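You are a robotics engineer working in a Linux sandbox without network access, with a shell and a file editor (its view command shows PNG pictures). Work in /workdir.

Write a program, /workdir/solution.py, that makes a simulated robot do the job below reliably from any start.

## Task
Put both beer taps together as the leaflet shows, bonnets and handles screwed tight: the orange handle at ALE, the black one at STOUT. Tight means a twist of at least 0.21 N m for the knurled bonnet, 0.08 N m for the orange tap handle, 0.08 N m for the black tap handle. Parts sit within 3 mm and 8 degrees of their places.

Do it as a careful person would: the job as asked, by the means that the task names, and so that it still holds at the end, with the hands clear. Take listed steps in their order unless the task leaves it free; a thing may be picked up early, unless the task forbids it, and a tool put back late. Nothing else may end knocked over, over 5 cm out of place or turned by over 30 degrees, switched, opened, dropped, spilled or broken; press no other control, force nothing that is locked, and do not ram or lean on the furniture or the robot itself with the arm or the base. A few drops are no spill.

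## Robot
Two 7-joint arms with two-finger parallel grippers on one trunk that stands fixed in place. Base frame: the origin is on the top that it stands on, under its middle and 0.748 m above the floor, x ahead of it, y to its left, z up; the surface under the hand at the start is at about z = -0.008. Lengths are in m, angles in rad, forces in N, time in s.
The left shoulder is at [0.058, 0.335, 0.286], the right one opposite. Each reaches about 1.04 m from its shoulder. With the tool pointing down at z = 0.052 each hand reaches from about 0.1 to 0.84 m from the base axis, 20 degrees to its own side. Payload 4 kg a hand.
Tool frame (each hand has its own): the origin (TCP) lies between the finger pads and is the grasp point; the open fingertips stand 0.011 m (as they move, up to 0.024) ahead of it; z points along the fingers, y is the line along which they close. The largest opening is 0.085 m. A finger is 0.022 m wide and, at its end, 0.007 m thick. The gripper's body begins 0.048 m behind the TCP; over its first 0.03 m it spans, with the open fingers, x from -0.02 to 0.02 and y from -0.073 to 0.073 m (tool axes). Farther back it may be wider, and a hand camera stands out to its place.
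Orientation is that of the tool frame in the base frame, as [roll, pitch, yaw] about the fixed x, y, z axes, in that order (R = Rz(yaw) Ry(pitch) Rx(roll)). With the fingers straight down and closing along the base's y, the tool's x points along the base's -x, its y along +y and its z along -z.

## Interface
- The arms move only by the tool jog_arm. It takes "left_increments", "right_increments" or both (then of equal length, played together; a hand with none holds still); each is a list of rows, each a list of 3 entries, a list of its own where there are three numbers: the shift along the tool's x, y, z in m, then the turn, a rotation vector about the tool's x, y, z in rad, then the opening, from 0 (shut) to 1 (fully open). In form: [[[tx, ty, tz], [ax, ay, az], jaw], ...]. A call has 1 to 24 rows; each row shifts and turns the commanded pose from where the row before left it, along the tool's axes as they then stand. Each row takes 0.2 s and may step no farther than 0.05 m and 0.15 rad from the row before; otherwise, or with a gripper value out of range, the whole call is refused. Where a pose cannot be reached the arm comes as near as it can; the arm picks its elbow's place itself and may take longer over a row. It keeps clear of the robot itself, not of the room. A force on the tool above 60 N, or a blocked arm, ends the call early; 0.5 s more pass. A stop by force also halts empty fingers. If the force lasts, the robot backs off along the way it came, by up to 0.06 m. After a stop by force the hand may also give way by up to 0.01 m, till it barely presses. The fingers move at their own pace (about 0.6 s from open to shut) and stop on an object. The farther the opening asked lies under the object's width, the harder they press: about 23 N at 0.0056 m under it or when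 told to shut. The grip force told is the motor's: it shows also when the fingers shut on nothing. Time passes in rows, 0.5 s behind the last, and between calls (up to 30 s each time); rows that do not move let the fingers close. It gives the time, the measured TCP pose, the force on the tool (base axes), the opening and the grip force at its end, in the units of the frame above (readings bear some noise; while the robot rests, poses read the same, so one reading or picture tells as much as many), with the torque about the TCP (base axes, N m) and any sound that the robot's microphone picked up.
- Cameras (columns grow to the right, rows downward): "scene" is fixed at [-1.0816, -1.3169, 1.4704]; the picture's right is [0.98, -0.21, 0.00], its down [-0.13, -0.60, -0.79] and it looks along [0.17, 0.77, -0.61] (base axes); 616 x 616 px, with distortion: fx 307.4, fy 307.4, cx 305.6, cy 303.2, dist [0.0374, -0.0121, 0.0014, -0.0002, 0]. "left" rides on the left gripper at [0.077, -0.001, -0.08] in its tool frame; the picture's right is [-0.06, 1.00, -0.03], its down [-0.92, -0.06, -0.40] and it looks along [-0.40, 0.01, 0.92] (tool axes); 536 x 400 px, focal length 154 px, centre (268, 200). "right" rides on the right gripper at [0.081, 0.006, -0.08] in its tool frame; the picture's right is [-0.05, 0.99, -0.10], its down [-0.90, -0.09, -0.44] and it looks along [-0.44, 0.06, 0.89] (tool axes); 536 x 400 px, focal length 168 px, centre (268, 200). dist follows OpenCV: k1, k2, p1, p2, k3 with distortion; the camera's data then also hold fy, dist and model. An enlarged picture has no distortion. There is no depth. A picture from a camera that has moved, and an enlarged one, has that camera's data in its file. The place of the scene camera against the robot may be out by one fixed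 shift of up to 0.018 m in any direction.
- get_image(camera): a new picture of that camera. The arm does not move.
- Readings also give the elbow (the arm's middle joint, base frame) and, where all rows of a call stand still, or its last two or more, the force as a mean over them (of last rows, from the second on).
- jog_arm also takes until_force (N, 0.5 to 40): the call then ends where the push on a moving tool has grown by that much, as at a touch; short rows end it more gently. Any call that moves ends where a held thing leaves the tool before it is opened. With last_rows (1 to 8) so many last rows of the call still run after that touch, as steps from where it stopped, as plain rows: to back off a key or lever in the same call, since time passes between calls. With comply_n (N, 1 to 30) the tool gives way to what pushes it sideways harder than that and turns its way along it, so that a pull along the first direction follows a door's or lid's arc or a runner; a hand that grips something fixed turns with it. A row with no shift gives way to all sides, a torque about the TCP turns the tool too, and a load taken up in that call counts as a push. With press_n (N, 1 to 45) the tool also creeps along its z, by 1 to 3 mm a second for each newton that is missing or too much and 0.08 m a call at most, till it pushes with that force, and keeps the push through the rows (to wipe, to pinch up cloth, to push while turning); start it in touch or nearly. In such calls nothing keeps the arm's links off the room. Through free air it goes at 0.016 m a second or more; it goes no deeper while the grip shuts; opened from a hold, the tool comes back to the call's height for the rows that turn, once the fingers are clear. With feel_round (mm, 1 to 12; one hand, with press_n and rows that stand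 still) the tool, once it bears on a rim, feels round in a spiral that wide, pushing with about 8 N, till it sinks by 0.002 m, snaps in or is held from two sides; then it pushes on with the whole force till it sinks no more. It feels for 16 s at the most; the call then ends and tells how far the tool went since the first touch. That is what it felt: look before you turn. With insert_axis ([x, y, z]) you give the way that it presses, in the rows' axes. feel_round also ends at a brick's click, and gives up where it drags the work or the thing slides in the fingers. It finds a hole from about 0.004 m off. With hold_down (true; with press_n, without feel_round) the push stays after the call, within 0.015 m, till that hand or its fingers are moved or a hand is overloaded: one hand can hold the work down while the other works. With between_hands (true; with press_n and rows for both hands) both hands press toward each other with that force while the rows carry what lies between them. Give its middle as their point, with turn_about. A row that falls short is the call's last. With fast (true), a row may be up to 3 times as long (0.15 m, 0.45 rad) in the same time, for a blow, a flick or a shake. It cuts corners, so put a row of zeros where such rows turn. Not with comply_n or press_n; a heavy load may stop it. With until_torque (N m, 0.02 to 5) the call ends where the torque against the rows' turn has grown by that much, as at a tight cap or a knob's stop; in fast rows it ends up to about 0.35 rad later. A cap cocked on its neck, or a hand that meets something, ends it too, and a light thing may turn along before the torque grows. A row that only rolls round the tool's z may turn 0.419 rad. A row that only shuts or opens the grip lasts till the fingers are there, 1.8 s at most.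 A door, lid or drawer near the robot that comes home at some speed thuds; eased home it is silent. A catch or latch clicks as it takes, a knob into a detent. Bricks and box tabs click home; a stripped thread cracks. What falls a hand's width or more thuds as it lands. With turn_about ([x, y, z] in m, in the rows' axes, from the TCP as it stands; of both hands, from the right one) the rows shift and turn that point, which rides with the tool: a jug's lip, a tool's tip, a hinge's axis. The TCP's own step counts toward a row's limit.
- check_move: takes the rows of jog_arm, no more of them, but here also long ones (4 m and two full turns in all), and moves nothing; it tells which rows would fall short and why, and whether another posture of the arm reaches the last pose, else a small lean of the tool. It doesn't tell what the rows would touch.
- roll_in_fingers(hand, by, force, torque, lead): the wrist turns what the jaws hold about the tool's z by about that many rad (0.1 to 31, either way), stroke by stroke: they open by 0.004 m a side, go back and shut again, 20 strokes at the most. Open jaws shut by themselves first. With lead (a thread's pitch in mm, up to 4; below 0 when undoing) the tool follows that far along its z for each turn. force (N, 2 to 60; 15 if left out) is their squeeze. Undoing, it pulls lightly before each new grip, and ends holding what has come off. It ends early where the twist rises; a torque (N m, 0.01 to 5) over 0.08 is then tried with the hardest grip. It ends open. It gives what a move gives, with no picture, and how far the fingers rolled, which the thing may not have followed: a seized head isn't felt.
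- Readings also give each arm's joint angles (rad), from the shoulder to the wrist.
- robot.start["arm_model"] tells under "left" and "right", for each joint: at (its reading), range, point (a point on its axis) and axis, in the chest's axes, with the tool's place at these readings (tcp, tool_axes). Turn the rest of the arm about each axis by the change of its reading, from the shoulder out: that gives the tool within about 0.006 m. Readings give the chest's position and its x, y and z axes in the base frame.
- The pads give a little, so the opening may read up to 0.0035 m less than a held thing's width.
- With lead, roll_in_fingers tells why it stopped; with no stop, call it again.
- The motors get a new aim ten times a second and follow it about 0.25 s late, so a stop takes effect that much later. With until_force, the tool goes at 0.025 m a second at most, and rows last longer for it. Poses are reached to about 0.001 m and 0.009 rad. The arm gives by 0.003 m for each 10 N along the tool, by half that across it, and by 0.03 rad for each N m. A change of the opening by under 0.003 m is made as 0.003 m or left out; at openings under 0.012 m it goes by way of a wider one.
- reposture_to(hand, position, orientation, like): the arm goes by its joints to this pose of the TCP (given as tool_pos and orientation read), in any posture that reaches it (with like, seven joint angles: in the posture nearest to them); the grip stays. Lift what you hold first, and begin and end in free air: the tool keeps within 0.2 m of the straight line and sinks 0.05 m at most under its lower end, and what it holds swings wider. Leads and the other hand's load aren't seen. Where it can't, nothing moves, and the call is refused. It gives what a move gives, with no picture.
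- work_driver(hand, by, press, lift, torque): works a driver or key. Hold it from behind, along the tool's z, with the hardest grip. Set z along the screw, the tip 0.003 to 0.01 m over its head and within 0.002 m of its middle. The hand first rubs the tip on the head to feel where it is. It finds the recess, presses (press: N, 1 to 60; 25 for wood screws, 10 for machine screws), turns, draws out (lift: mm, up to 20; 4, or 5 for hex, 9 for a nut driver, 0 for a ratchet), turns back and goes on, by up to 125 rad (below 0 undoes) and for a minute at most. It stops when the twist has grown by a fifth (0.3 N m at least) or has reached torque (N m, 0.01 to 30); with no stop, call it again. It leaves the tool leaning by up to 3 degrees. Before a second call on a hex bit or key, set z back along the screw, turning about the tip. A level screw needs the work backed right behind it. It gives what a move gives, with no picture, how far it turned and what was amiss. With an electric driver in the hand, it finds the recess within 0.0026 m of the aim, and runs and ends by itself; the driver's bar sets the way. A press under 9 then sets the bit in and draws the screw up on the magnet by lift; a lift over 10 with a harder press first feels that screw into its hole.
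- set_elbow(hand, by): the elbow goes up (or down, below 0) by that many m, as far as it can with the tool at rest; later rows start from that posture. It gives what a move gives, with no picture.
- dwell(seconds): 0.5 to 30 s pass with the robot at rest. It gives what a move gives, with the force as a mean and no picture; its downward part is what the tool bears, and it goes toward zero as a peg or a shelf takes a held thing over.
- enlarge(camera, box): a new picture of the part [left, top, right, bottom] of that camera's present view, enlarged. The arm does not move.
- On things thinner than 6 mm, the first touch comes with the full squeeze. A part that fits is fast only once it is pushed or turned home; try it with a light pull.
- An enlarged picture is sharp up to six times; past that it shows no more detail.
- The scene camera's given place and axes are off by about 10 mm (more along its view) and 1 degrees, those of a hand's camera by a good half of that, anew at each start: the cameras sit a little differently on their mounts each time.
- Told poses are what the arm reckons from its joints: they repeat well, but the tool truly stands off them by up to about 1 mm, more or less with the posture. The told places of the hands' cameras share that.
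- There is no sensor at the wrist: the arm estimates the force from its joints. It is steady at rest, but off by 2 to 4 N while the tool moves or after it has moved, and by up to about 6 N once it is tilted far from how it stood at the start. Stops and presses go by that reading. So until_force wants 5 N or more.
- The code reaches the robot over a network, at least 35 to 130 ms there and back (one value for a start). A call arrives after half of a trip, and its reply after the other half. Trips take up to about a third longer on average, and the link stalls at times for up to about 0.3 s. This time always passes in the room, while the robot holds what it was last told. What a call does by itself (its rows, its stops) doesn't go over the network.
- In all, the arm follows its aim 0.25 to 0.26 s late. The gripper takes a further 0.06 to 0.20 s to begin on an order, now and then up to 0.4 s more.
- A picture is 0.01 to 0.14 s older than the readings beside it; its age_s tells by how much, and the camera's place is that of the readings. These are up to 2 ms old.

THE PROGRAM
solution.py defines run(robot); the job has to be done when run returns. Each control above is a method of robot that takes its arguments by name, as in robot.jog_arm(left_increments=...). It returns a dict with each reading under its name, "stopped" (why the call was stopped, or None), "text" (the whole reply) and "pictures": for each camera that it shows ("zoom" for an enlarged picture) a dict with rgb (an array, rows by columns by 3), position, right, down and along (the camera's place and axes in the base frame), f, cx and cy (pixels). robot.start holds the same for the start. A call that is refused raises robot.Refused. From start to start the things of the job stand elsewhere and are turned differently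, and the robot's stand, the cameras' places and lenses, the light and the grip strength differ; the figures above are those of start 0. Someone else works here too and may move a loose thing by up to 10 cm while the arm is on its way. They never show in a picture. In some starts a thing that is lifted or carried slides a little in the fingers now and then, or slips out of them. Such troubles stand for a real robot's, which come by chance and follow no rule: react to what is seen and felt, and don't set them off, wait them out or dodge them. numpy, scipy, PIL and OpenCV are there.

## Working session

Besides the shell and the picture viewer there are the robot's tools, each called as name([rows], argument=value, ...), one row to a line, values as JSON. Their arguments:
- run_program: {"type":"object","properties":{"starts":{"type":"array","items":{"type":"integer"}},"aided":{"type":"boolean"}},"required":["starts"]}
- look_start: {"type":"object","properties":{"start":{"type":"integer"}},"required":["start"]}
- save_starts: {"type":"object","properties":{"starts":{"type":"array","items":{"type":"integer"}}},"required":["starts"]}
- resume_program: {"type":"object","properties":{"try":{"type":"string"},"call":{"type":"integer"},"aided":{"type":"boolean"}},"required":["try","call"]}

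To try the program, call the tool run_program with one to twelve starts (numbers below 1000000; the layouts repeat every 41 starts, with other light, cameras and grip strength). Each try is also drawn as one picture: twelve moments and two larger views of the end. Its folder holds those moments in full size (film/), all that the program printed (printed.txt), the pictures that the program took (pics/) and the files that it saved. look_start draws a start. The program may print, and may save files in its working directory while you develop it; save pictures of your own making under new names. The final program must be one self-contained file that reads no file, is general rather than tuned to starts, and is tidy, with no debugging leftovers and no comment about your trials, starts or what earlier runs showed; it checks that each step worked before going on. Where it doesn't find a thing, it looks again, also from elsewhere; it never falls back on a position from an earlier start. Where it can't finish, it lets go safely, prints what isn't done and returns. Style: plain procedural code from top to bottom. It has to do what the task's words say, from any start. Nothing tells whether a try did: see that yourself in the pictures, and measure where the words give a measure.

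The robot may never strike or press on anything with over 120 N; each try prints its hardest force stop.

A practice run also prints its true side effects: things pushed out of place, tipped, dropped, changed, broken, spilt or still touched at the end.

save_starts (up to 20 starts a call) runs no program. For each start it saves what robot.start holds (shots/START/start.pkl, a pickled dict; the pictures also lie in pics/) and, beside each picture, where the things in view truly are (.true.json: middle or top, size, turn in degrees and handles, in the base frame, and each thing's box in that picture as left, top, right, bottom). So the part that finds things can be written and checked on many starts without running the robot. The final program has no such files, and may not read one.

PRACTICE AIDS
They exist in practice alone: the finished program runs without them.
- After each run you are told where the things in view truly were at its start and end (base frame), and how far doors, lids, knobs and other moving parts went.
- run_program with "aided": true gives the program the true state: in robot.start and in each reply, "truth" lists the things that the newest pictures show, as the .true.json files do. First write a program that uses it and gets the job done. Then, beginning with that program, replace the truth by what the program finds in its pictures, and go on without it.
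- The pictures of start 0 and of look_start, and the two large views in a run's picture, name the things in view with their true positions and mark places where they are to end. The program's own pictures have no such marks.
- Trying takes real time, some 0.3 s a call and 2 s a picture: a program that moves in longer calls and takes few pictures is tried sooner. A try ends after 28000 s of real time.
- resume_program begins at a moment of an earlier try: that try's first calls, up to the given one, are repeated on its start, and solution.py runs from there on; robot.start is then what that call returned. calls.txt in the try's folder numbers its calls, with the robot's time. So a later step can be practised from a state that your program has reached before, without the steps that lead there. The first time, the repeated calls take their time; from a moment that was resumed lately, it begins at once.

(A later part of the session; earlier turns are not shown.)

```bash
cd /workdir && cat src/h_grip.py
```

```text
# ---------------------------------------------------------------- taking hold

# Where a part can be held, best first: the height on its axis, its width there and how far
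# the fingertips reach past that spot (mm), and the fingers' angle to the axis (degrees).
HANDLE_HOLDS = [(36, 26.5, 12, 0), (-12, 20.5, 7, 90), (0, 22.5, 7, 90), (-28, 19, 7, 90), (-42, 19, 7, 90)]
HOLDS = {
    "lever": [(12, 7.8, 8, 0), (25, 7.8, 5, 0), (7, 7.8, 3.5, 90), (-11.5, 13.6, 5, 90)],
    "washer": [(0, 19.7, 3, meeting) for meeting in (0, 180, 90)],
    "bonnet": [(0, 29.2, 4, meeting) for meeting in (0, 180, 90)],
    "collar": [(0, 18.1, 3.4, meeting) for meeting in (0, 180, 90)],
    "orange handle": HANDLE_HOLDS,
    "black handle": HANDLE_HOLDS,
}

# How high the middle of a part stands over the tap's neck once it is home, in mm.
HOME = {"lever": 3.7, "washer": 2.5, "bonnet": 0.8, "collar": 12.9, "orange handle": 72.5, "black handle": 72.5}
APPROACH = 0.055


def grips(part, pointing):
    """Ways to hold a part with the tool pointing about this way, each with a way to draw back."""
    place, axis = part.pose[0], part.pose[1][:, 2]
    level = unit(np.cross(Z + 1e-6 * X, axis))
    frame = np.column_stack([np.cross(level, axis), level, axis])
    asides, shares = ((0, -7, 7), (1, 0.65, 0.3, 0)) if part.kind in RINGS else ((0,), (1, 0.7, 0.4))
    found = []
    for tilt, spin in product(range(-165, 181, 15), range(0, 360, 15)):
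        axes = frame @ turn(np.radians(spin) * Z) @ DOWN @ turn(np.radians(tilt) * Y)
        lean = angle(axes[:, 2], pointing)
        ways = [-axes[:, 2], -pointing] if lean > 0.1 and part.kind not in BOARD_SEAT else [-pointing]
        for rank, (at, width, depth, meeting) in enumerate(HOLDS[part.kind]):
            askew = abs(abs(tilt) - meeting)
            if lean > 0.85 or askew > (0 if part.kind in HANDLES and not meeting else 45):
                continue
            for aside, share in product(asides, shares):
                spot = np.array([aside * MM, 0, fingertip(width * part.size) - share * depth * part.size])
                pose = place + at * part.size * axis - axes @ spot, axes
                cost = 0.3 * rank + askew / 20 + 2 * lean + abs(aside) / 8 + 2 * (1 - share)
                found += [Record(pose=pose, width=width * part.size, gap=width * part.size + play * MM,
                                 way=way, cost=cost + (14 - play) / 10) for way in ways for play in (14, 7)]
    return found


def as_load(part, pose):
    """A part in the axes of the tool that holds it; a plain ring has its top toward the hand."""
    place, axes = compose(invert(pose), part.pose)
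    if part.kind in ("washer", "collar") and axes[2, 2] > 0:
        axes = axes @ turn(np.pi * X)
    return placed(part, (place, axes))


def heading_over(job, arm, tap, load):
    """The axes in which a hand can bring its load down on a tap; None if it can't."""
    if angle(load.pose[1][:, 2], -Z) > (0.2 if load.kind in HANDLES else 0.85):
        return None
    headings = tap.pose[1] @ turn(np.radians(range(0, 360, 180 if load.kind == "lever" else 10))[:, None] * Z)
    place = tap.pose[0] + (HOME[load.kind] + 6) * job.size * Z
    places, axes = stacked([compose((place, heading), invert(load.pose)) for heading in headings])
    spare = np.minimum(slack(arm.hand, places, axes), slack(arm.hand, places + 0.07 * Z, axes))
    room = clearance(arm.hand, scenery(job) + job.keep_out, places, axes, 0.04)
    rolls = posture(arm.hand, places, axes)[0][:, 6]
    wanted = -2.6 if load.kind in TIGHT else np.clip(wrist_roll(job, arm), -1.5, 1.5)
    cost = np.where((spare > 0.08) & (room > 2 * MM), np.abs(rolls - wanted) - 400 * np.minimum(room, 0.006), 99)
    return headings[cost.argmin()] if cost.min() < 99 else None


def free_grips(job, arm, part, pointing, solids):
    """The grips on a part that an arm can reach and that leave room for its hand, cheapest first."""
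    options = grips(part, pointing)
    if not options:
        return
    places, axes = stacked([grip.pose for grip in options])
    hovers = places + APPROACH * np.array([grip.way for grip in options])
    spare = np.minimum(slack(arm.hand, places, axes), slack(arm.hand, hovers, axes))
    costs = np.array([grip.cost for grip in options]) + 3 * np.maximum(0.25 - spare, 0)
    costs += 0.02 * np.abs(posture(arm.hand, places, axes)[0][:, 6])
    for hand, (place, turned) in job.failed_grips:
        alike = np.sum(axes * turned, axis=(1, 2)) > 2.7
        costs += (hand == arm.hand) * (length(places - place) < 0.04) * (0.7 + 1.5 * alike)
    order = [k for k in np.argsort(costs, kind="stable") if spare[k] > 0.06]
    for first in range(0, len(order), 120):
        some, room = order[first:first + 120], {}
        for gap in {options[k].gap for k in some}:
            same = [k for k in some if options[k].gap == gap]
            room.update(zip(same, clearance(arm.hand, solids, places[same], axes[same], gap)))
        yield from (Record(**{**vars(options[k]), "cost": costs[k]}) for k in some if room[k] > 0.7 * MM)


def best_grip(job, arm, part, tap=None, pointing=-Z):
    """The surest grip with a clear way to it; with a tap, one in which the part can go on that tap."""
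    solids = scenery(job, part) + job.keep_out
    if job.arms[OTHER[arm.hand]].load:
        solids = obstacles(job, arm)
    backs = np.array([0.004, 0.012, 0.024, 0.038, APPROACH])[:, None]
    best = None
    for grip in free_grips(job, arm, part, pointing, solids):
        if best and grip.cost >= best.cost:
            break
        place, axes = grip.pose
        steps = np.vstack([backs * grip.way, APPROACH * grip.way + backs[2::2] * Z])
        room = clearance(arm.hand, solids, place + steps, np.array([axes] * len(steps)), grip.gap).min()
        if (room < MM or distance(job.fixed, part.pose[0] + steps[1:]).min() < 5 * MM
                or clearance(arm.hand, solids, *stacked([grip.pose]), grip.width + 1.5 * MM) < 0.7 * MM):
            continue
        eye = place + APPROACH * grip.way + axes @ arm.lens.pose[0]
        grip.cost += 0.5 * max(4.5 - room / MM, 0) + 0.5 * hidden(solids, eye, part.pose[0][None])[0]
        if (not best or grip.cost < best.cost) and (
                not tap or heading_over(job, arm, tap, as_load(part, grip.pose)) is not None):
            best = grip
    return best


def still_holds(job, arm):
    if arm.load and finger_gap(job, arm) < arm.load.width - 4.5 * MM:
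        arm.load = None
    return bool(arm.load)


def fit_load(part, view):
    """A held part fitted in its hand's view. It is taken to have slid or tipped only if that is plain."""
    place, axes = view.tool
    pad = place + 0.018 * axes[:, 2]
    across = abs(part.pose[1][:, 2] @ axes[:, 0]) > 0.8
    guesses = [(shifted(part.pose, -slide * Z), 3 * slide)
               for slide in np.arange(0, min(HALF_HEIGHT[part.kind] + 6, 28), 3) * MM]
    for tilt, aside in product((0, 0.15, -0.15, 0.3, -0.3), (0, 3, -3, 7, -7)):
        swung = pad + aside * MM * axes[:, 0], turn(tilt * axes[:, 1])
        guesses.append((compose(swung, shifted(part.pose, -pad)), 0.02 + 0.3 * abs(tilt) + 0.01 * abs(aside)))
    if across and part.kind == "lever":
        guesses += [((part.pose[0], part.pose[1] @ turn(spin * Z)), 0.02) for spin in np.arange(1, 8) * np.pi / 8]
    freedom = [0.001, 0.001, 0.0006, 0.2 if across else 0.01, 0.05, 0.05, 0.004]
    fits = []
    for pose, doubt in guesses:
        found = fit(placed(part, pose), [view], 0.002, freedom, axes=axes)
        moved = length(found.pose[0] - pose[0])
        if not fits and found.score > 0.6 and moved < MM:
            return found
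        fits.append((found.score - doubt - 12 * moved, found))
    return max(fits, key=lambda pair: pair[0])[1]


def see_load(job, arm, view):
    """Measures how a part sits in the fingers. False if it doesn't show there."""
    found = fit_load(carried(job, arm), view)
    if found.score < 0.34:
        return False
    arm.load.pose = compose(invert(tool_pose(job, arm)), found.pose)
    return True


def grasp(job, arm, part, grip):
    """Goes over a part, checks that it is still there, and shuts the fingers on it."""
    arm.gap = grip.gap
    hover = shifted(grip.pose, APPROACH * grip.way)
    job.failed_grips.append((arm.hand, grip.pose))
    if not travel(job, arm, hover, [grip.pose]):
        return False
    found = fit(part, [snap_at(job, arm, part)], 0.003, [0.003, 0.003, 0, 0.01, 0.01, 0.03, 0],
                obstacles(job, arm, part), grip.pose[1])
    if found.seen < 0.4:
        found = part
    elif found.score < 0.65 * LEAST_SCORE[part.kind]:
        return False
    goal = shifted(grip.pose, found.pose[0] - part.pose[0])
    settle(job, arm, goal, until_force=8)
    if length(tool_pose(job, arm)[0] - goal[0]) < 2.5 * MM:
        set_gap(job, arm, 0)
        if -4.5 * MM < finger_gap(job, arm) - grip.width < 3 * MM:
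            load = as_load(found, tool_pose(job, arm))
            place, axes = load.pose
            load.pose = place * [1, 0, 1], swing(axes[:, 2], unit(axes[:, 2] * [1, 0, 1])) @ axes
            load.width, arm.load = finger_gap(job, arm), load
            job.failed_grips.pop()
            return True
        set_gap(job, arm, grip.gap)
    move(job, arm, hover, 0.015)
    return False


def pick(job, arm, part, grip):
    if not grasp(job, arm, part, grip):
        return False
    forget(job, part)
    move(job, arm, shifted(arm.aim, APPROACH * grip.way), 0.007)
    return still_holds(job, arm) and see_load(job, arm, snap_at(job, arm, carried(job, arm)))


def let_go(job, arm, way=Z):
    """Opens the fingers and draws the hand back."""
    arm.load = None
    set_gap(job, arm, finger_gap(job, arm) + 0.012)
    move(job, arm, shifted(arm.aim, 0.06 * way), 0.015)


def lay_down(job, arm):
    """Sets a hand's load on a free spot between the things on the table. A ring on edge is tipped flat."""
    anchors = np.array([thing.pose[0] for thing in job.things + [job.stand]] + [shoulder(hand) for hand in HANDS])
    spots = np.vstack([anchors + share * (anchor - anchors) for anchor in anchors for share in (0.25, 0.5)])
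    spots[:, 2] = job.table + 0.01
    spots, rolls = np.repeat(spots, 5, axis=0), np.tile(np.linspace(-2, 2, 5), len(spots))
    tipped = turn(0.8 * Y * (arm.load.kind in RINGS and abs(arm.load.pose[1][2, 2]) < 0.6))
    middle, held = compose((BASE[0], tipped), arm.load.pose)
    hang = middle[2] + HALF_HEIGHT[arm.load.kind] * job.size * abs(held[2, 2])
    places = spots + (hang + 0.03) * Z
    axes = rolled(arm.hand, spots, np.tile(-Z, (len(spots), 1)), rolls) @ tipped
    cost = length(spots - arm.aim[0]) - 20 * distance(scenery(job), spots, 0.09)
    cost += 9 * (slack(arm.hand, places, axes) < 0.15) + 0.1 * np.abs(rolls - wrist_roll(job, arm))
    order = np.argsort(cost)[:300]
    room = clearance(arm.hand, obstacles(job, arm), places[order], axes[order], arm.load.width, arm.load)
    for k in order[room > 0.015][:60:6]:
        if travel(job, arm, (places[k], axes[k])) or not still_holds(job, arm):
            break
    if still_holds(job, arm):
        move(job, arm, shifted(arm.aim, (job.table + hang - arm.aim[0][2]) * Z), 0.003, until_force=6)
    let_go(job, arm)


def hand_over(job, giver, tap):
    """Passes a part to the other hand, which takes it by its top."""
    taker = job.arms[OTHER[giver.hand]]
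    axis = turn(SIDE[giver.hand] * angle(giver.load.pose[1][:, 2], -Z) / 2 * X) @ Z
    for spot in np.array([(0.33, 0, 0.38), (0.3, 0, 0.46), (0.36, 0, 0.52)]):
        poses = [compose((spot, swing(Z, axis) @ turn(spin * Z)), invert(giver.load.pose))
                 for spin in np.arange(36) * np.pi / 18]
        pose = min(poses, key=lambda pose: angle(pose[1][:, 2], axis * [1, 1, -1])
                   - 3 * min(slack(giver.hand, *pose), 0.2) + 0.05 * abs(posture(giver.hand, *pose)[0][6]))
        if not still_holds(job, giver):
            return False
        use(job, giver)
        if not travel(job, giver, pose) or not see_load(job, giver, snap_at(job, giver, carried(job, giver))):
            continue
        part = carried(job, giver)
        grip = best_grip(job, taker, part, tap, -axis)
        if grip:
            wake(job, taker)
            if grasp(job, taker, part, grip):
                let_go(job, giver, -giver.aim[1][:, 2])
                use(job, taker)
                return still_holds(job, taker)
    return False


def tidy_up(job, arm):
    """After a mishap: puts down what is still in a hand and looks what lies where."""
    for holder in job.arms.values():
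        if still_holds(job, holder):
            arm = holder
            use(job, arm)
            lay_down(job, arm)
    place = arm.aim[0]
    use(job, arm)
    look_near(job, arm, place)


def plan_pick(job, parts, tap):
    """The cheapest choice of part, arm and grip; None if there is no grip on any of the parts."""
    plans = []
    for part, arm in product(parts, job.arms.values()):
        passed_on = part.kind in (*HANDLES, "lever") and is_lying(part)
        passed_on |= part.kind == "bonnet" and part.pose[1][2, 2] < -0.7
        grip = best_grip(job, arm, part, None if passed_on else tap)
        if grip:
            far = length(part.pose[0] - shoulder(arm.hand))
            plans.append(Record(part=part, arm=arm, grip=grip, passed_on=passed_on,
                                cost=grip.cost + 0.3 * arm.parked + 8 * max(far - 0.55, 0)))
    return min(plans, key=lambda plan: plan.cost, default=None)


def inspect(job, arm, part):
    """Measures a part closely. If it is gone, looks for it round about."""
    found = fit_part(job, part, close_views(job, arm, part, 0.45))
    if found.score < 0.8 * LEAST_SCORE[part.kind]:
        forget(job, part)
        job.empty_places.append(part.pose[0])
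        look_near(job, arm, part.pose[0])
        return False
    place, axes = found.pose
    upright = np.sign(axes[2, 2]) * Z
    part.pose = place, swing(axes[:, 2], upright) @ axes if angle(axes[:, 2], upright) < 0.04 else axes
    return True


def take(job, parts, tap):
    """Picks up one of some parts after a close look. Gives the arm that holds it, if any."""
    plan = plan_pick(job, parts, tap)
    if not plan:
        return None
    use(job, plan.arm)
    plan = inspect(job, plan.arm, plan.part) and plan_pick(job, [plan.part], tap)
    if not plan:
        return None
    use(job, plan.arm)
    if pick(job, plan.arm, plan.part, plan.grip):
        if not (tap and plan.passed_on):
            return plan.arm
        if hand_over(job, plan.arm, tap):
            return job.arms[OTHER[plan.arm.hand]]
    if not among(plan.part, job.things):
        tidy_up(job, plan.arm)
    return None


def ways_out(job, part):
    """The shifts along which a part can slide, those that end in the open first."""
    solids, body = scenery(job, part), spine(part)[0] - MM * Z
    if part.kind in RINGS:
        body = part.pose[0] + circle(0.8 * RADIUS[part.kind] * part.size, 0, 8)[0] @ part.pose[1].T * [1, 1, 0]
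    steps = np.linspace(0.1, 1, 10)[:, None]
    least = min(distance(solids, body).min() - 0.3 * MM, 0.5 * MM)
    shifts = [shift for far in (0.025, 0.05, 0.11) for shift in circle(far, 0, 12)[0]
              if distance(solids, body[:, None] + steps * shift).min() > least]
    column = part.pose[0] + np.array([0.015, 0.045, 0.075])[:, None] * Z
    return sorted(shifts, key=lambda shift: 0.2 * length(part.pose[0] + shift - job.stand.pose[0]) + length(shift)
                  - 2 * distance(solids, body + shift, 0.02).min()
                  - distance(solids + job.keep_out[1:], column + shift, 0.1).sum())


def passable(arm, solids, places, axes, gap, by):
    """Which of some poses a hand can leave along a straight way."""
    free = np.arange(len(places))
    for step in np.linspace(0, 1, 6):
        free = free[slack(arm.hand, (places + step * by)[free], axes[free]) > 0.08]
        free = free[clearance(arm.hand, solids, (places + step * by)[free], axes[free], gap) > 1.5 * MM]
    return free


def presses(job, part, solids):
    """Sets of poses in which the shut fingertips, or one of the open ones, can come down on a part."""
    if part.kind in RINGS:
        top = part.pose[0] + (RADIUS if is_lying(part) else HALF_HEIGHT)[part.kind] * part.size * Z
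    else:
        at, width, _, _ = np.array(HOLDS[part.kind][2]) * part.size
        top = part.pose[0] + at * part.pose[1][:, 2] + width / 2 * Z
    coarse = np.array([turn(lean * way) @ turn(spin * Z) @ DOWN for lean in (0, 0.25, 0.5, 0.75, 1)
                       for way in circle(1, 0, 12 if lean else 1)[0] for spin in np.arange(12) * np.pi / 6])
    nudges = np.array(list(product((0, 1, -1), repeat=3)))
    arms = sorted(job.arms.values(), key=lambda arm: length(top - shoulder(arm.hand)))
    for (gap, side), arm in product(((0, 0), (0.08, 1), (0.08, -1)), arms):
        axes = coarse
        for spread in (0.15, 0.08, 0.04, 0):
            corner = np.clip(-8 * axes[:, 2], -1, 1) * [0.01, 0.003 if gap else 0.006, 0]
            places = top - np.einsum("nij,nj->ni", axes, corner + [0, side * (gap / 2 + 0.0035), fingertip(gap)])
            room = np.minimum(clearance(arm.hand, solids, places, axes, gap),
                              0.1 * slack(arm.hand, places, axes) - 0.012)
            if not spread or np.sum(room > 4 * MM) > 12:
                break
            axes = (axes[np.argsort(-room)[:20], None] @ turn(spread * nudges)).reshape(-1, 3, 3)
        order = np.argsort(-np.minimum(room, 4 * MM), kind="stable")[:np.sum(room > 1.5 * MM)]
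        places, axes = places[order], axes[order]
        for ways in (0 * places + Z, -axes[..., 2]):
            free = passable(arm, solids, places, axes, gap, APPROACH * ways)
            yield Record(arm=arm, gap=gap, places=places[free], axes=axes[free], ways=ways[free])


def drags(job, part):
    """Ways to drag a part under a fingertip; those that end where it can be gripped come first."""
    rest = Record(**vars(job))
    forget(rest, part)
    solids = scenery(rest) + job.keep_out[:2]
    sets, halfway = list(presses(job, part, solids)), []
    for shift in ways_out(job, part):
        drag = next((Record(arm=one.arm, gap=one.gap, pose=(one.places[k], one.axes[k]), way=one.ways[k], shift=shift)
                     for one in sets for k in passable(one.arm, solids, one.places, one.axes, one.gap, shift)), None)
        if drag and plan_pick(rest, [placed(part, shifted(part.pose, shift))], None):
            yield drag
        elif drag:
            halfway.append(drag)
    yield from halfway


def drag_out(job, part, attempt):
    """Drags a part that can't be gripped where it lies into the open. False if there is no way to."""
    for drag in islice(drags(job, part), attempt % 3, 8):
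        arm, pose = drag.arm, drag.pose
        use(job, arm)
        arm.gap = drag.gap
        if travel(job, arm, shifted(pose, APPROACH * drag.way), [pose, shifted(pose, drag.shift)]):
            if not move(job, arm, shifted(pose, 0.005 * drag.way), 0.008, until_force=8):
                move(job, arm, shifted(pose, -0.004 * Z), 0.001, until_force=6)
                jog(job, arm, [arm.aim] * 4 + straight(arm.aim, shifted(arm.aim, drag.shift), 0.006),
                    press_n=7, insert_axis=(-Z @ arm.aim[1]).tolist())
            move(job, arm, shifted(arm.aim, 0.025 * drag.way), 0.008)
            look_near(job, arm, part.pose[0] + drag.shift)
            return True
    return False


def set_aside(job, parts):
    """Moves the first of some parts that can be gripped, and looks at the spot it has left."""
    for part in parts:
        arm = take(job, [part], None)
        if arm:
            tidy_up(job, arm)
            look_near(job, arm, part.pose[0])
            return True
    return False


def free_up(job, part, tap, attempt):
    """Makes room round a part that can't be gripped as it should: moves it, or what lies next to it."""
    arm = min(job.arms.values(), key=lambda arm: abs(length(part.pose[0] - shoulder(arm.hand)) - 0.35))
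    use(job, arm)
    if not inspect(job, arm, part) or plan_pick(job, [part], tap):
        return
    if plan_pick(job, [part], None) or not drag_out(job, part, attempt):
        apart = [(distance(solids_of(other), part.pose[0], 0.06), other) for other in loose_parts(job)]
        set_aside(job, [other for far, other in sorted(apart, key=lambda pair: pair[0]) if far < 0.06])


def fetch(job, tap, kind, attempt):
    """Gets a part into a hand that can fit it on a tap. Gives that arm, if any."""
    job.wanted = kind
    if not loose_parts(job, [kind]):
        look_everywhere(job, (0.05, -0.05, 0.0)[attempt % 3])
    for handle in HANDLES:
        if attempt and kind in RINGS and not loose_parts(job, [kind]) and handle not in job.looked_under:
            if set_aside(job, loose_parts(job, [handle])):
                job.looked_under.append(handle)
    parts = loose_parts(job, [kind])
    if parts and not plan_pick(job, parts, tap):
        free_up(job, parts[attempt % len(parts)], tap, attempt)
    parts = loose_parts(job, [kind])
    return take(job, [part for part in parts if sits_on(tap, part)] or parts, tap)
```

```bash
cd /workdir && cat src/g_scene.py src/e_look.py src/y_job.py
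```

```text
# ---------------------------------------------------------------- getting to know the bench

def find_label(views):
    """The label, if it shows, with its x axis toward the stand's back plate."""
    label = Record(kind="label", size=MM, pose=BASE)
    guesses = matches([plan_of(views, [])], label, np.arange(0, np.pi, 0.04), [0], 3, 6)
    label = best_of([fit(guess, views, 0.008, [0.01, 0.01, 0, 0, 0, 0.1, 0.06]) for guess in guesses])
    if label.score < 0.66 or label.seen < 0.7:
        return None
    stands = [Record(kind="stand", size=label.size, pose=(label.pose[0], label.pose[1] @ turn(half * Z)))
              for half in (0, np.pi)]
    stand = best_of([fit(stand, views, 0.006, [0.003, 0.003, 0.003, 0, 0, 0.01, 0.01]) for stand in stands])
    return Record(kind="label", size=label.size, pose=(label.pose[0], stand.pose[1]))


def find_leaflet(stand, views):
    """The leaflet: a light sheet that leans somewhere behind the stand."""
    points = outline("leaflet", Z)[0][::5] * MM
    inward = 0.03 * unit(points.mean(axis=0) - points)
    ahead, aside = np.meshgrid(np.arange(0.15, 0.55, 0.0125), np.arange(-0.4, 0.4, 0.02))
    places = stand.pose[0] + (ahead.reshape(-1, 1) * X + aside.reshape(-1, 1) * Y
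                              - PLATE * MM * Z) @ stand.pose[1].T
    guesses = []
    for heading in np.arange(-0.6, 0.61, 0.06):
        axes, score = stand.pose[1] @ turn(heading * Z), 0
        for view in views:
            pixels = [project(view, places[:, None] + (points + way) @ axes.T) for way in (inward, -inward)]
            inner, outer = (sample(view.image, some).min(axis=2) for some in pixels)
            shows = in_picture(view, pixels[0]) & in_picture(view, pixels[1])
            score += np.mean(np.tanh((inner - outer - 1) / 2) * shows, axis=1)
        guesses.append(Record(kind="leaflet", size=MM, pose=(places[score.argmax()], axes), score=score.max()))
    guesses.sort(key=lambda guess: -guess.score)
    return best_of([fit(guess, views, 0.03, [0.02, 0.02, 0, 0, 0, 0.1, 0.06]) for guess in guesses[:4]])


def wall_behind(stand, leaflet):
    """Where the wall may begin: behind both the leaflet and the robot's shoulders."""
    ahead = unit(stand.pose[1][:, 0] + leaflet.pose[1][:, 0])
    begins = max(leaflet.pose[0] @ ahead + 0.09, *(shoulder(hand) @ ahead + 0.12 for hand in HANDS))
    return box((begins * ahead, swing(X, ahead)), (0, -1500, -100), (300, 1500, 1500))


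def calibrate_from(lens, label, views, whole):
    """Calibrates a camera from views of the label and one of the open fingers. Gives the label if that works."""
    for step in (0.014, 0):
        rough = [fit_about(label, step, [view], 0.008, [0.01, 0.01, 0.01, 0, 0, 0.05, 0]) for view in views]
        sightings = [sighting(view, fit(guess, [view], 0.002, [0.01, 0.01, 0.01, 0.02, 0.02, 0.1, 0]))
                     for view, guess in zip(views, rough)]
        sightings = [seen for seen in sightings if seen.thing.score > 0.72]
        if len(sightings) < (3 if step else 5):
            return None
        fingers = fit_about(Record(kind="fingers", size=MM, pose=whole.tool), 2 * MM,
                            [whole], 0.003, [0.003, 0.003, 0.003, 0, 0, 0, 0])
        label = calibrate(lens, sightings + [sighting(whole, fingers)] * int(fingers.score > 0.66))
    return label if label.misfit < 1.5 else None


def calibrate_camera(job, arm, label):
    """Looks at the label with the hand turned six ways, to learn how the camera sits."""
    views = []
    for _ in range(3):
        rolls = np.linspace(2.4, -2.4, 6) * np.copysign(1, wrist_roll(job, arm))
        for roll, lean, far in zip(rolls, (0.4, -0.4) * 3, (0.26, 0.38, 0.26) * 2):
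            if go_look(job, arm, label.pose[0], far, 0.4, roll, lean, views[-2:]):
                views.append(snap_at(job, arm, label, 0.03))
        seen = calibrate_from(arm.lens, label, views, snap(job, arm))
        if seen:
            return seen
    return None


def survey(job, arm, shift=0.0):
    """Views from three stations over an arm's half of the bench."""
    places = [job.stand.pose[0] + job.stand.pose[1] @ [x + shift, y * (1 + 3 * shift) + shift, 0]
              for x in (-0.02, 0.2) for y in (-0.32, 0, 0.32)]
    places.sort(key=lambda place: SIDE[arm.hand] * place[1])
    return [snap_around(job, arm, place) for place in places[3:] if go_look(job, arm, place, 0.41, 0)]


def find_stand(job, arm):
    """Looks over the bench from high up till the label shows, and finds the leaflet behind it."""
    wides = list(job.first_views)
    for x, y in ((0.2, 0), (0.4, 0.1), (0.17, 0.17), (0.17, -0.17), (0.42, -0.15), (0.42, 0.35)):
        place = np.array([x, y, 0])
        if go_look(job, arm, place, 0.44, 0, roll=2.2):
            wides.append(snap(job, arm))
            label = find_label(snap_around(job, arm, place))
            if label:
                return label, find_leaflet(label, wides)
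    return None, None


def map_stand(job, labels, leaflet):
    """Puts the stand on the map, midway between the sightings of its label."""
    place, job.size = np.mean([label.pose[0] for label in labels], axis=0), np.mean([label.size for label in labels])
    job.stand = Record(kind="stand", pose=(place, labels[-1].pose[1]), size=job.size)
    job.table = place[2] - PLATE * job.size
    job.fixed = ROBOT_BODY + solids_of(job.stand) + solids_of(leaflet)


def learn_bench(job):
    """Finds the stand, calibrates both hand cameras and puts the parts on the map."""
    job.keep_out = [slab(0.3), box(BASE, (600, -900, 0), (900, 900, 900))]
    for arm in job.arms.values():
        move(job, arm, shifted(arm.aim, max(0.39 - arm.aim[0][2], 0) * Z))
    first = job.arms["left"]
    use(job, first)
    travel(job, first, ready_pose(first))
    reposture(job, first, ready_pose(first))
    label, leaflet = find_stand(job, first)
    if not label:
        return False
    map_stand(job, [label], leaflet)
    job.keep_out = [slab(0.12), wall_behind(label, leaflet)]
    stations, labels = [], []
    for arm in job.arms.values():
        use(job, arm)
        label = calibrate_camera(job, arm, label)
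        if not label:
            return False
        labels.append(label)
        map_stand(job, labels, leaflet)
        stations += survey(job, arm)
    job.keep_out[0] = slab(job.table)
    job.keep_out += solids_of(placed(leaflet, compose(leaflet.pose, (0.012 * (Z - X), BASE[1]))))
    ale, stout = sorted(NECKS, key=lambda neck: -warmth(
        label, rectangle(-10, 10, -35, 35, 0)[0] + neck[1] * Y, sum(stations, []), []))
    job.taps = [Record(name=name, handle=handle, parts={}, jammed=False, kind="neck", size=job.size,
                       pose=compose(job.stand.pose, (neck * job.size, BASE[1])))
                for name, handle, neck in zip(("ALE", "STOUT"), HANDLES, (ale, stout))]
    find_parts(job, stations)
    return True


def look_near(job, arm, place):
    """Brings the map up to date around a place."""
    place = place * [1, 1, 0] + job.table * Z
    stations = []
    for _ in range(3):
        if go_look(job, arm, place, 0.34, 0.35, after=[views[0] for views in stations]):
            stations.append(snap_around(job, arm, place))
    if stations:
        find_parts(job, stations)


def look_everywhere(job, shift):
    stations = []
    for arm in sorted(job.arms.values(), key=lambda arm: arm.parked):
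        use(job, arm)
        stations += survey(job, arm, shift)
    if stations:
        find_parts(job, stations)


# ---------------------------------------------------------------- taking pictures

def view_of(job, arm, picture):
    pose = tool_pose(job, arm)
    blockers = finger_solids(pose, finger_gap(job, arm) - 1.6 * MM) + [box(pose, *HAND_BOXES[0])]
    return make_view(picture, arm.lens, blockers + arm_solids(job, job.arms[OTHER[arm.hand]]))


def snap(job, arm):
    return view_of(job, arm, job.robot.get_image(camera=arm.hand)["pictures"][arm.hand])


def snap_window(job, arm, middle, share):
    """An enlarged view of this share of the picture's width, about a pixel."""
    half = arm.lens.frame * share / 2
    middle = np.clip(middle, half, arm.lens.frame - half)
    window = [int(round(edge)) for edge in (*(middle - half), *(middle + half))]
    return view_of(job, arm, job.robot.enlarge(camera=arm.hand, box=window)["pictures"]["zoom"])


def whole_view(arm, pose):
    return Record(tool=pose, lens=arm.lens, f=arm.lens.f, centre=arm.lens.frame / 2)


def snap_at(job, arm, thing, margin=0.01):
    """An enlarged view of where a thing is thought to be."""
    view = whole_view(arm, tool_pose(job, arm))
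    place, axes = thing.pose
    points = outline(thing.kind, axes.T @ (eye_of(view)[0] - place) / thing.size)[0]
    points = place + points @ axes.T * thing.size
    pixels = project(view, (points[:, None] + margin * np.array([X, -X, Y, -Y])).reshape(-1, 3))
    share = np.clip((np.ptp(pixels, axis=0) / arm.lens.frame).max(), 1 / 6, 0.9)
    return snap_window(job, arm, (pixels.min(axis=0) + pixels.max(axis=0)) / 2, share)


def snap_around(job, arm, place):
    """Four enlarged views that meet at a place."""
    middle = project(whole_view(arm, tool_pose(job, arm)), place)
    return [snap_window(job, arm, middle + 0.155 * arm.lens.frame * (u, v), 1 / 3)
            for u in (-1, 1) for v in (-1, 1)]


def go_look(job, arm, target, far, steep, roll=None, lean=0.0, after=(), thing=None):
    """Takes a camera to about this far from a target, with a free line of sight.

    It looks about steep rad off the vertical, and from another side than the views after
    which it comes.
    """
    across = unit(np.cross(Z, target - shoulder(arm.hand)))
    sights = np.array([Z] + [turn(bearing * Z) @ turn(slope * Y) @ Z for slope in (0.2, 0.4, 0.6, 0.8)
                             for bearing in np.arange(12) * np.pi / 6])
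    turns = np.array([turn(tilt * across) @ turn(yaw * Z) @ DOWN
                      for tilt in (0, -0.4, 0.4, 0.75) for yaw in np.arange(18) * np.pi / 9])
    sight, axes = np.tile(sights, (len(turns), 1)), np.repeat(turns, len(sights), axis=0)
    ray = np.einsum("ni,nij->nj", -sight, axes)
    usable = (ray[:, 0] > -0.4) & (ray[:, 0] < 0.15) & (np.abs(ray[:, 1]) < 0.45)
    rim, others = target + circle(0.012, 0, 6)[0], scenery(job, thing)
    blocked = np.tile([hidden(others, target + far * s, rim).mean() for s in sights], len(turns))
    solids = obstacles(job, arm)
    for extra in (0, 0.07, 0.16):
        places = target + (far + extra) * sight - axes @ arm.lens.pose[0]
        rolls = posture(arm.hand, places, axes)[0][:, 6]
        cost = 4 * np.abs(angle(sight, Z) - steep) + 12 * blocked
        cost += (12 if lean else 3) * angle(axes[..., 2], -turn(lean * across) @ Z)
        cost += length(places - arm.aim[0])
        cost += 0.3 * np.abs(rolls - wrist_roll(job, arm)) if roll is None else 3 * np.abs(rolls - roll)
        for view in after:
            cost += 8 * np.maximum(0.7 - angle(sight, eye_of(view)[0] - target), 0)
        order = np.flatnonzero(usable & (slack(arm.hand, places, axes) > 0.1))
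        order = order[np.argsort(cost[order])][:200]
        order = order[clearance(arm.hand, solids, places[order], axes[order], arm.gap, arm.load) > 0.018]
        if any(travel(job, arm, (places[k], axes[k])) for k in order[:30:6]):
            return True
    return False


def close_views(job, arm, thing, steep, margin=0.012):
    """Enlarged views of a thing from two sides."""
    views = []
    for _ in range(2):
        if go_look(job, arm, thing.pose[0], 0.21, steep, after=views, thing=thing):
            views.append(snap_at(job, arm, thing, margin))
    return views


# ---------------------------------------------------------------- the job

STEPS = ("lever", "washer", "bonnet", "collar", "handle")


def new_job(robot):
    job = Record(robot=robot, reading=robot.start, arms={}, things=[], fixed=list(ROBOT_BODY),
                 keep_out=[], taps=[], failed_grips=[], looked_under=[], empty_places=[], wanted=None)
    for hand in HANDS:
        arm = job.arms[hand] = Record(hand=hand, gap=WIDEST, load=None, parked=False)
        arm.aim = tool_pose(job, arm)
        picture = robot.start["pictures"][hand]
        told = compose(invert(arm.aim), camera_pose(picture))
        arm.lens = Record(told=told, pose=told, f=picture["f"],
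                          frame=np.array(picture["rgb"].shape[1::-1], float))
    job.first_views = [view_of(job, arm, robot.start["pictures"][hand]) for hand, arm in job.arms.items()]
    return job


def assemble(job):
    """Follows the leaflet, each step on both taps, and stops at the first part that won't go on."""
    for step, tap in product(STEPS, job.taps):
        if not install(job, tap, tap.handle if step == "handle" else step):
            return


def stand_clear(job):
    for arm in job.arms.values():
        if still_holds(job, arm):
            lay_down(job, arm)
        if not arm.parked and not travel(job, arm, ready_pose(arm)):
            move(job, arm, shifted(arm.aim, max(0.35 - arm.aim[0][2], 0) * Z), 0.02)


def report(job):
    if not job.taps:
        print("Not done: the stand with the taps was not found.")
    for tap in job.taps:
        missing = STEPS[len(tap.parts):]
        print(f"Not done at {tap.name}: {', '.join(missing)}." if missing else f"{tap.name} is put together.")
        for kind, part in tap.parts.items():
            if kind in TIGHT and part.borne < TIGHT[kind]:
                print(f"Not sure to be tight: the {kind} at {tap.name}; the fingers slip at {part.borne:.2f} N m.")


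def run(robot):
    job = new_job(robot)
    try:
        if learn_bench(job):
            assemble(job)
    except robot.Refused as refusal:
        print("The robot refused a move:", refusal)
    stand_clear(job)
    report(job)
```

```bash
cd /workdir && cat src/i_fit.py
```

```text
# ---------------------------------------------------------------- fitting parts on a tap

# The twist, in N m, that counts as tight, and the threads' pitch in mm.
TIGHT = {"bonnet": 0.21, "orange handle": 0.08, "black handle": 0.08}
PITCH = 1.5
SEATED = 2.8 * MM

# How far the stem reaches into a part before it meets the bore.
HOLLOW = {"bonnet": 12.5 * MM}


def end_of(part, way):
    return part.pose[0] + way * HALF_HEIGHT[part.kind] * part.size * part.pose[1][:, 2]


def rise(tap, part):
    """How far a part stands over its place on a tap."""
    return part.pose[0][2] - tap.pose[0][2] - HOME[part.kind] * tap.size


def top_of(thing):
    return end_of(thing, 1) if thing.kind in SECTION else thing.pose[0]


def see_mouth(job, arm, tap, view):
    """The top of a tap's neck or stem, as it shows in a view beside the hand's load."""
    guides = [tap.parts[kind] for kind in ("lever", "bonnet") if kind in tap.parts] or [tap]
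    mouth, shifts = top_of(guides[0]), []
    for guide in guides:
        found = fit_about(guide, 2 * MM, [view], 0.002, [0.002, 0.002, 0, 0.004, 0.004, 0, 0],
                          scenery(job, guide) + solids_of(carried(job, arm)))
        shift = (top_of(found) - mouth) * [1, 1, 0]
        if found.score > 0.33 and length(shift) < 4.5 * MM:
            shifts.append(shift)
    return mouth + np.mean(shifts or [0], axis=0)


def line_up(job, arm, tap, aside):
    """Holds a part's lower end just over the neck or stem, by a picture that shows both."""
    def over(mouth, height):
        middle = mouth + (height + HALF_HEIGHT[arm.load.kind] * job.size) * Z
        return compose((middle, heading), invert(arm.load.pose))

    top, heading = top_of(tap.parts.get("lever", tap)), heading_over(job, arm, tap, arm.load)
    if heading is None or not travel(job, arm, over(top, 0.035), [over(top, 0)]):
        return False
    view = snap_at(job, arm, carried(job, arm), 0.03)
    if not still_holds(job, arm) or not see_load(job, arm, view):
        return False
    goal = over(see_mouth(job, arm, tap, view), 0.003)
    settle(job, arm, shifted(goal, goal[1] @ aside * [1, 1, 0]), end_of(arm.load, -1))
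    return still_holds(job, arm)


def twist(job, arm, angles, **options):
    """Turns a hand clockwise about its load's upright axis, through these angles, as far as it has room."""
    middle, (place, axes) = compose(arm.aim, arm.load.pose)[0], arm.aim
    poses = [(middle + one @ (place - middle), one @ axes) for one in turn(-np.array(angles)[:, None] * Z)]
    room = clearance(arm.hand, scenery(job), *stacked(poses), finger_gap(job, arm))
    jog(job, arm, poses[:np.cumprod(room > 0).sum()], **options)


def find_slot(job, arm, tap):
    """Turns a lever to and fro under a light push. True once its tang has dropped into the slot."""
    way = -np.copysign(0.4, wrist_roll(job, arm))
    for by in (-0.4 * way, 0.8 * way, -1.2 * way) + (way,) * 9:
        if not still_holds(job, arm) or rise(tap, carried(job, arm)) > 0.016:
            return False
        if rise(tap, carried(job, arm)) < 5 * MM:
            return True
        twist(job, arm, np.linspace(0, by, 12), press_n=5, insert_axis=(-Z @ arm.aim[1]).tolist())
    return False


def lower(job, arm, tap):
    """Lowers a lined-up part into the neck or over the stem. Lifts it again if it won't go."""
    def sink():
        depth = rise(tap, carried(job, arm)) + 1.5 * MM
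        move(job, arm, shifted(arm.aim, -depth * Z), 0.002, until_force=6)

    start = tool_pose(job, arm)[0][2]
    sink()
    if still_holds(job, arm) and start - tool_pose(job, arm)[0][2] > 7 * MM + HOLLOW.get(arm.load.kind, 0):
        if arm.load.kind != "lever" or rise(tap, carried(job, arm)) < SEATED:
            return True
        if find_slot(job, arm, tap):
            sink()
            return True
    move(job, arm, shifted(arm.aim, (start + 0.02 - arm.aim[0][2]) * Z), 0.006)
    return False


def put_on(job, arm, tap):
    """Puts a part on a tap, trying a little aside if it catches, and lets go. False if it didn't go on."""
    for x, y in ((0, 0), (0, 0), (1, 0), (-1, 0), (0, 1), (0, -1), (2, 0), (-2, 0)):
        if not still_holds(job, arm) or not line_up(job, arm, tap, np.array([x, y, 0]) * MM):
            return False
        if lower(job, arm, tap):
            if arm.load.kind in TIGHT and angle(arm.aim[1][:, 2], -Z) < 0.1 and rise(tap, carried(job, arm)) < 0.009:
                start_thread(job, arm)
            let_go(job, arm)
            return True
    return False


def start_thread(job, arm):
    """One long turn of the wrist under a light push."""
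    angles = np.arange(0, min(2.7 - wrist_roll(job, arm), 5.2), 0.22)
    if len(angles) > 1:
        twist(job, arm, angles, press_n=4, until_torque=0.25)


def see_on_tap(job, arm, tap, kind):
    """The part as it sits on a tap: home, higher up, or hanging on the stem's tip. None if it isn't there."""
    home = Record(kind=kind, size=job.size, pose=shifted(tap.pose, HOME[kind] * job.size * Z))
    standing_in = placed(home, shifted(home.pose, 0.006 * Z))
    upright = [shifted(home.pose, lift * Z) for lift in np.arange(0, 0.036, 0.005)]
    hanging = [(top_of(tap.parts["lever"]) - 0.0055 * Z, turn(tilt))
               for tilt in circle(0.58, 0, 16)[0] if kind == "bonnet"]
    for steep, poses, play in ((0.7, upright, 0.05), (0.4, upright + hanging, 0.2)):
        job.things.append(standing_in)
        views = close_views(job, arm, standing_in, steep, 0.025)
        forget(job, standing_in)
        how = views, 0.003, [0.002, 0.002, 0.004, play, play, 0, 0], scenery(job)
        found = best_of(fit(placed(home, pose), *how) for pose in poses)
        if found.score < 0.5:
            found = fit_about(found, 1.5 * MM, *how)
        if found.score > LEAST_SCORE[kind] and rise(tap, found) > -3.5 * MM:
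            return found
    return None


def grip_on_tap(job, arm, part):
    """Takes a part that sits on a tap from straight above, with the wrist wound back."""
    at, width, depth, _ = np.array(HOLDS[part.kind][0]) * job.size
    place = part.pose[0] + at * part.pose[1][:, 2] + (fingertip(width) - depth) * Z
    return any(grasp(job, arm, part, Record(pose=(place, rolled(arm.hand, place, -Z, roll)), width=width,
                                            gap=width + 0.012, way=Z)) for roll in (-2.6, -1.6, 0.0))


def roll_part(job, arm, by, torque):
    job.reading = job.robot.roll_in_fingers(hand=arm.hand, by=by, force=20, torque=torque,
                                            lead=float(np.copysign(PITCH, by)))
    arm.aim, arm.gap = tool_pose(job, arm), finger_gap(job, arm)
    return job.reading["stopped"]


def tighten(job, arm):
    """Turns a part against its seat in short pulls. Gives the twist that it has borne twice.

    The twist is read at rest, as the drop in the wrist's moment when the fingers open.
    """
    def roll(*angles):
        jog(job, arm, [(arm.aim[0], arm.aim[1] @ turn(by * Z)) for by in angles])
        return job.reading[arm.hand + "_moment"][2]

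    need, borne = TIGHT[arm.load.kind], [0]
    roll(*np.arange(0, min(0.5 - wrist_roll(job, arm), 0) - 0.1, -0.3))
    for pulls in range(22):
        arm.gap = 0
        held = roll(0, min(0.05 + need / 4 + 0.01 * pulls, 0.105))
        arm.gap = arm.load.width + 0.007
        borne = sorted(borne + [held - roll(0)])
        if borne[-2] > need + (0.04 if pulls < 12 else 0) or (pulls > 6 and borne[-1] < 0.6 * need):
            break
    return borne[-2]


def screw_home(job, arm, tap, part):
    """Screws a part down till it is tight, and sees that it is home; a cocked one is undone first."""
    kind, cocked = part.kind, False
    for attempt in range(4):
        job.things.append(part)
        gripped = grip_on_tap(job, arm, part)
        forget(job, part)
        borne = 0
        if gripped and cocked:
            roll_part(job, arm, -9, 0.4)
        elif gripped:
            start_thread(job, arm)
            if any(roll_part(job, arm, 10, TIGHT[kind] + 0.05) for _ in range(3)) or attempt:
                borne = tighten(job, arm)
        if gripped:
            let_go(job, arm)
        part = see_on_tap(job, arm, tap, kind)
        if not part:
            return None
        part.borne, home = borne, rise(tap, part) < SEATED
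        if home and borne > TIGHT[kind] * (0.7 if attempt else 1):
            return part
        cocked = borne > 0.7 * TIGHT[kind] and not home and attempt < 2
    job.things.append(part)
    tap.jammed = True
    return None


def install(job, tap, kind):
    """Fetches a part and fits it on a tap, again if need be, till it is seen to be home."""
    for attempt in range(12):
        arm = fetch(job, tap, kind, attempt)
        if not arm:
            continue
        went_on = put_on(job, arm, tap)
        place, part = arm.aim[0], None
        if went_on or not still_holds(job, arm):
            part = see_on_tap(job, arm, tap, kind)
        if part and kind in TIGHT and rise(tap, part) < 0.01:
            part = screw_home(job, arm, tap, part)
        if tap.jammed:
            return False
        if still_holds(job, arm):
            tidy_up(job, arm)
        elif not part:
            look_near(job, arm, place)
        else:
            job.things.append(part)
            if rise(tap, part) < SEATED and angle(part.pose[1][:, 2], Z) < np.radians(7):
                tap.parts[kind] = part
                return True
    return False
```

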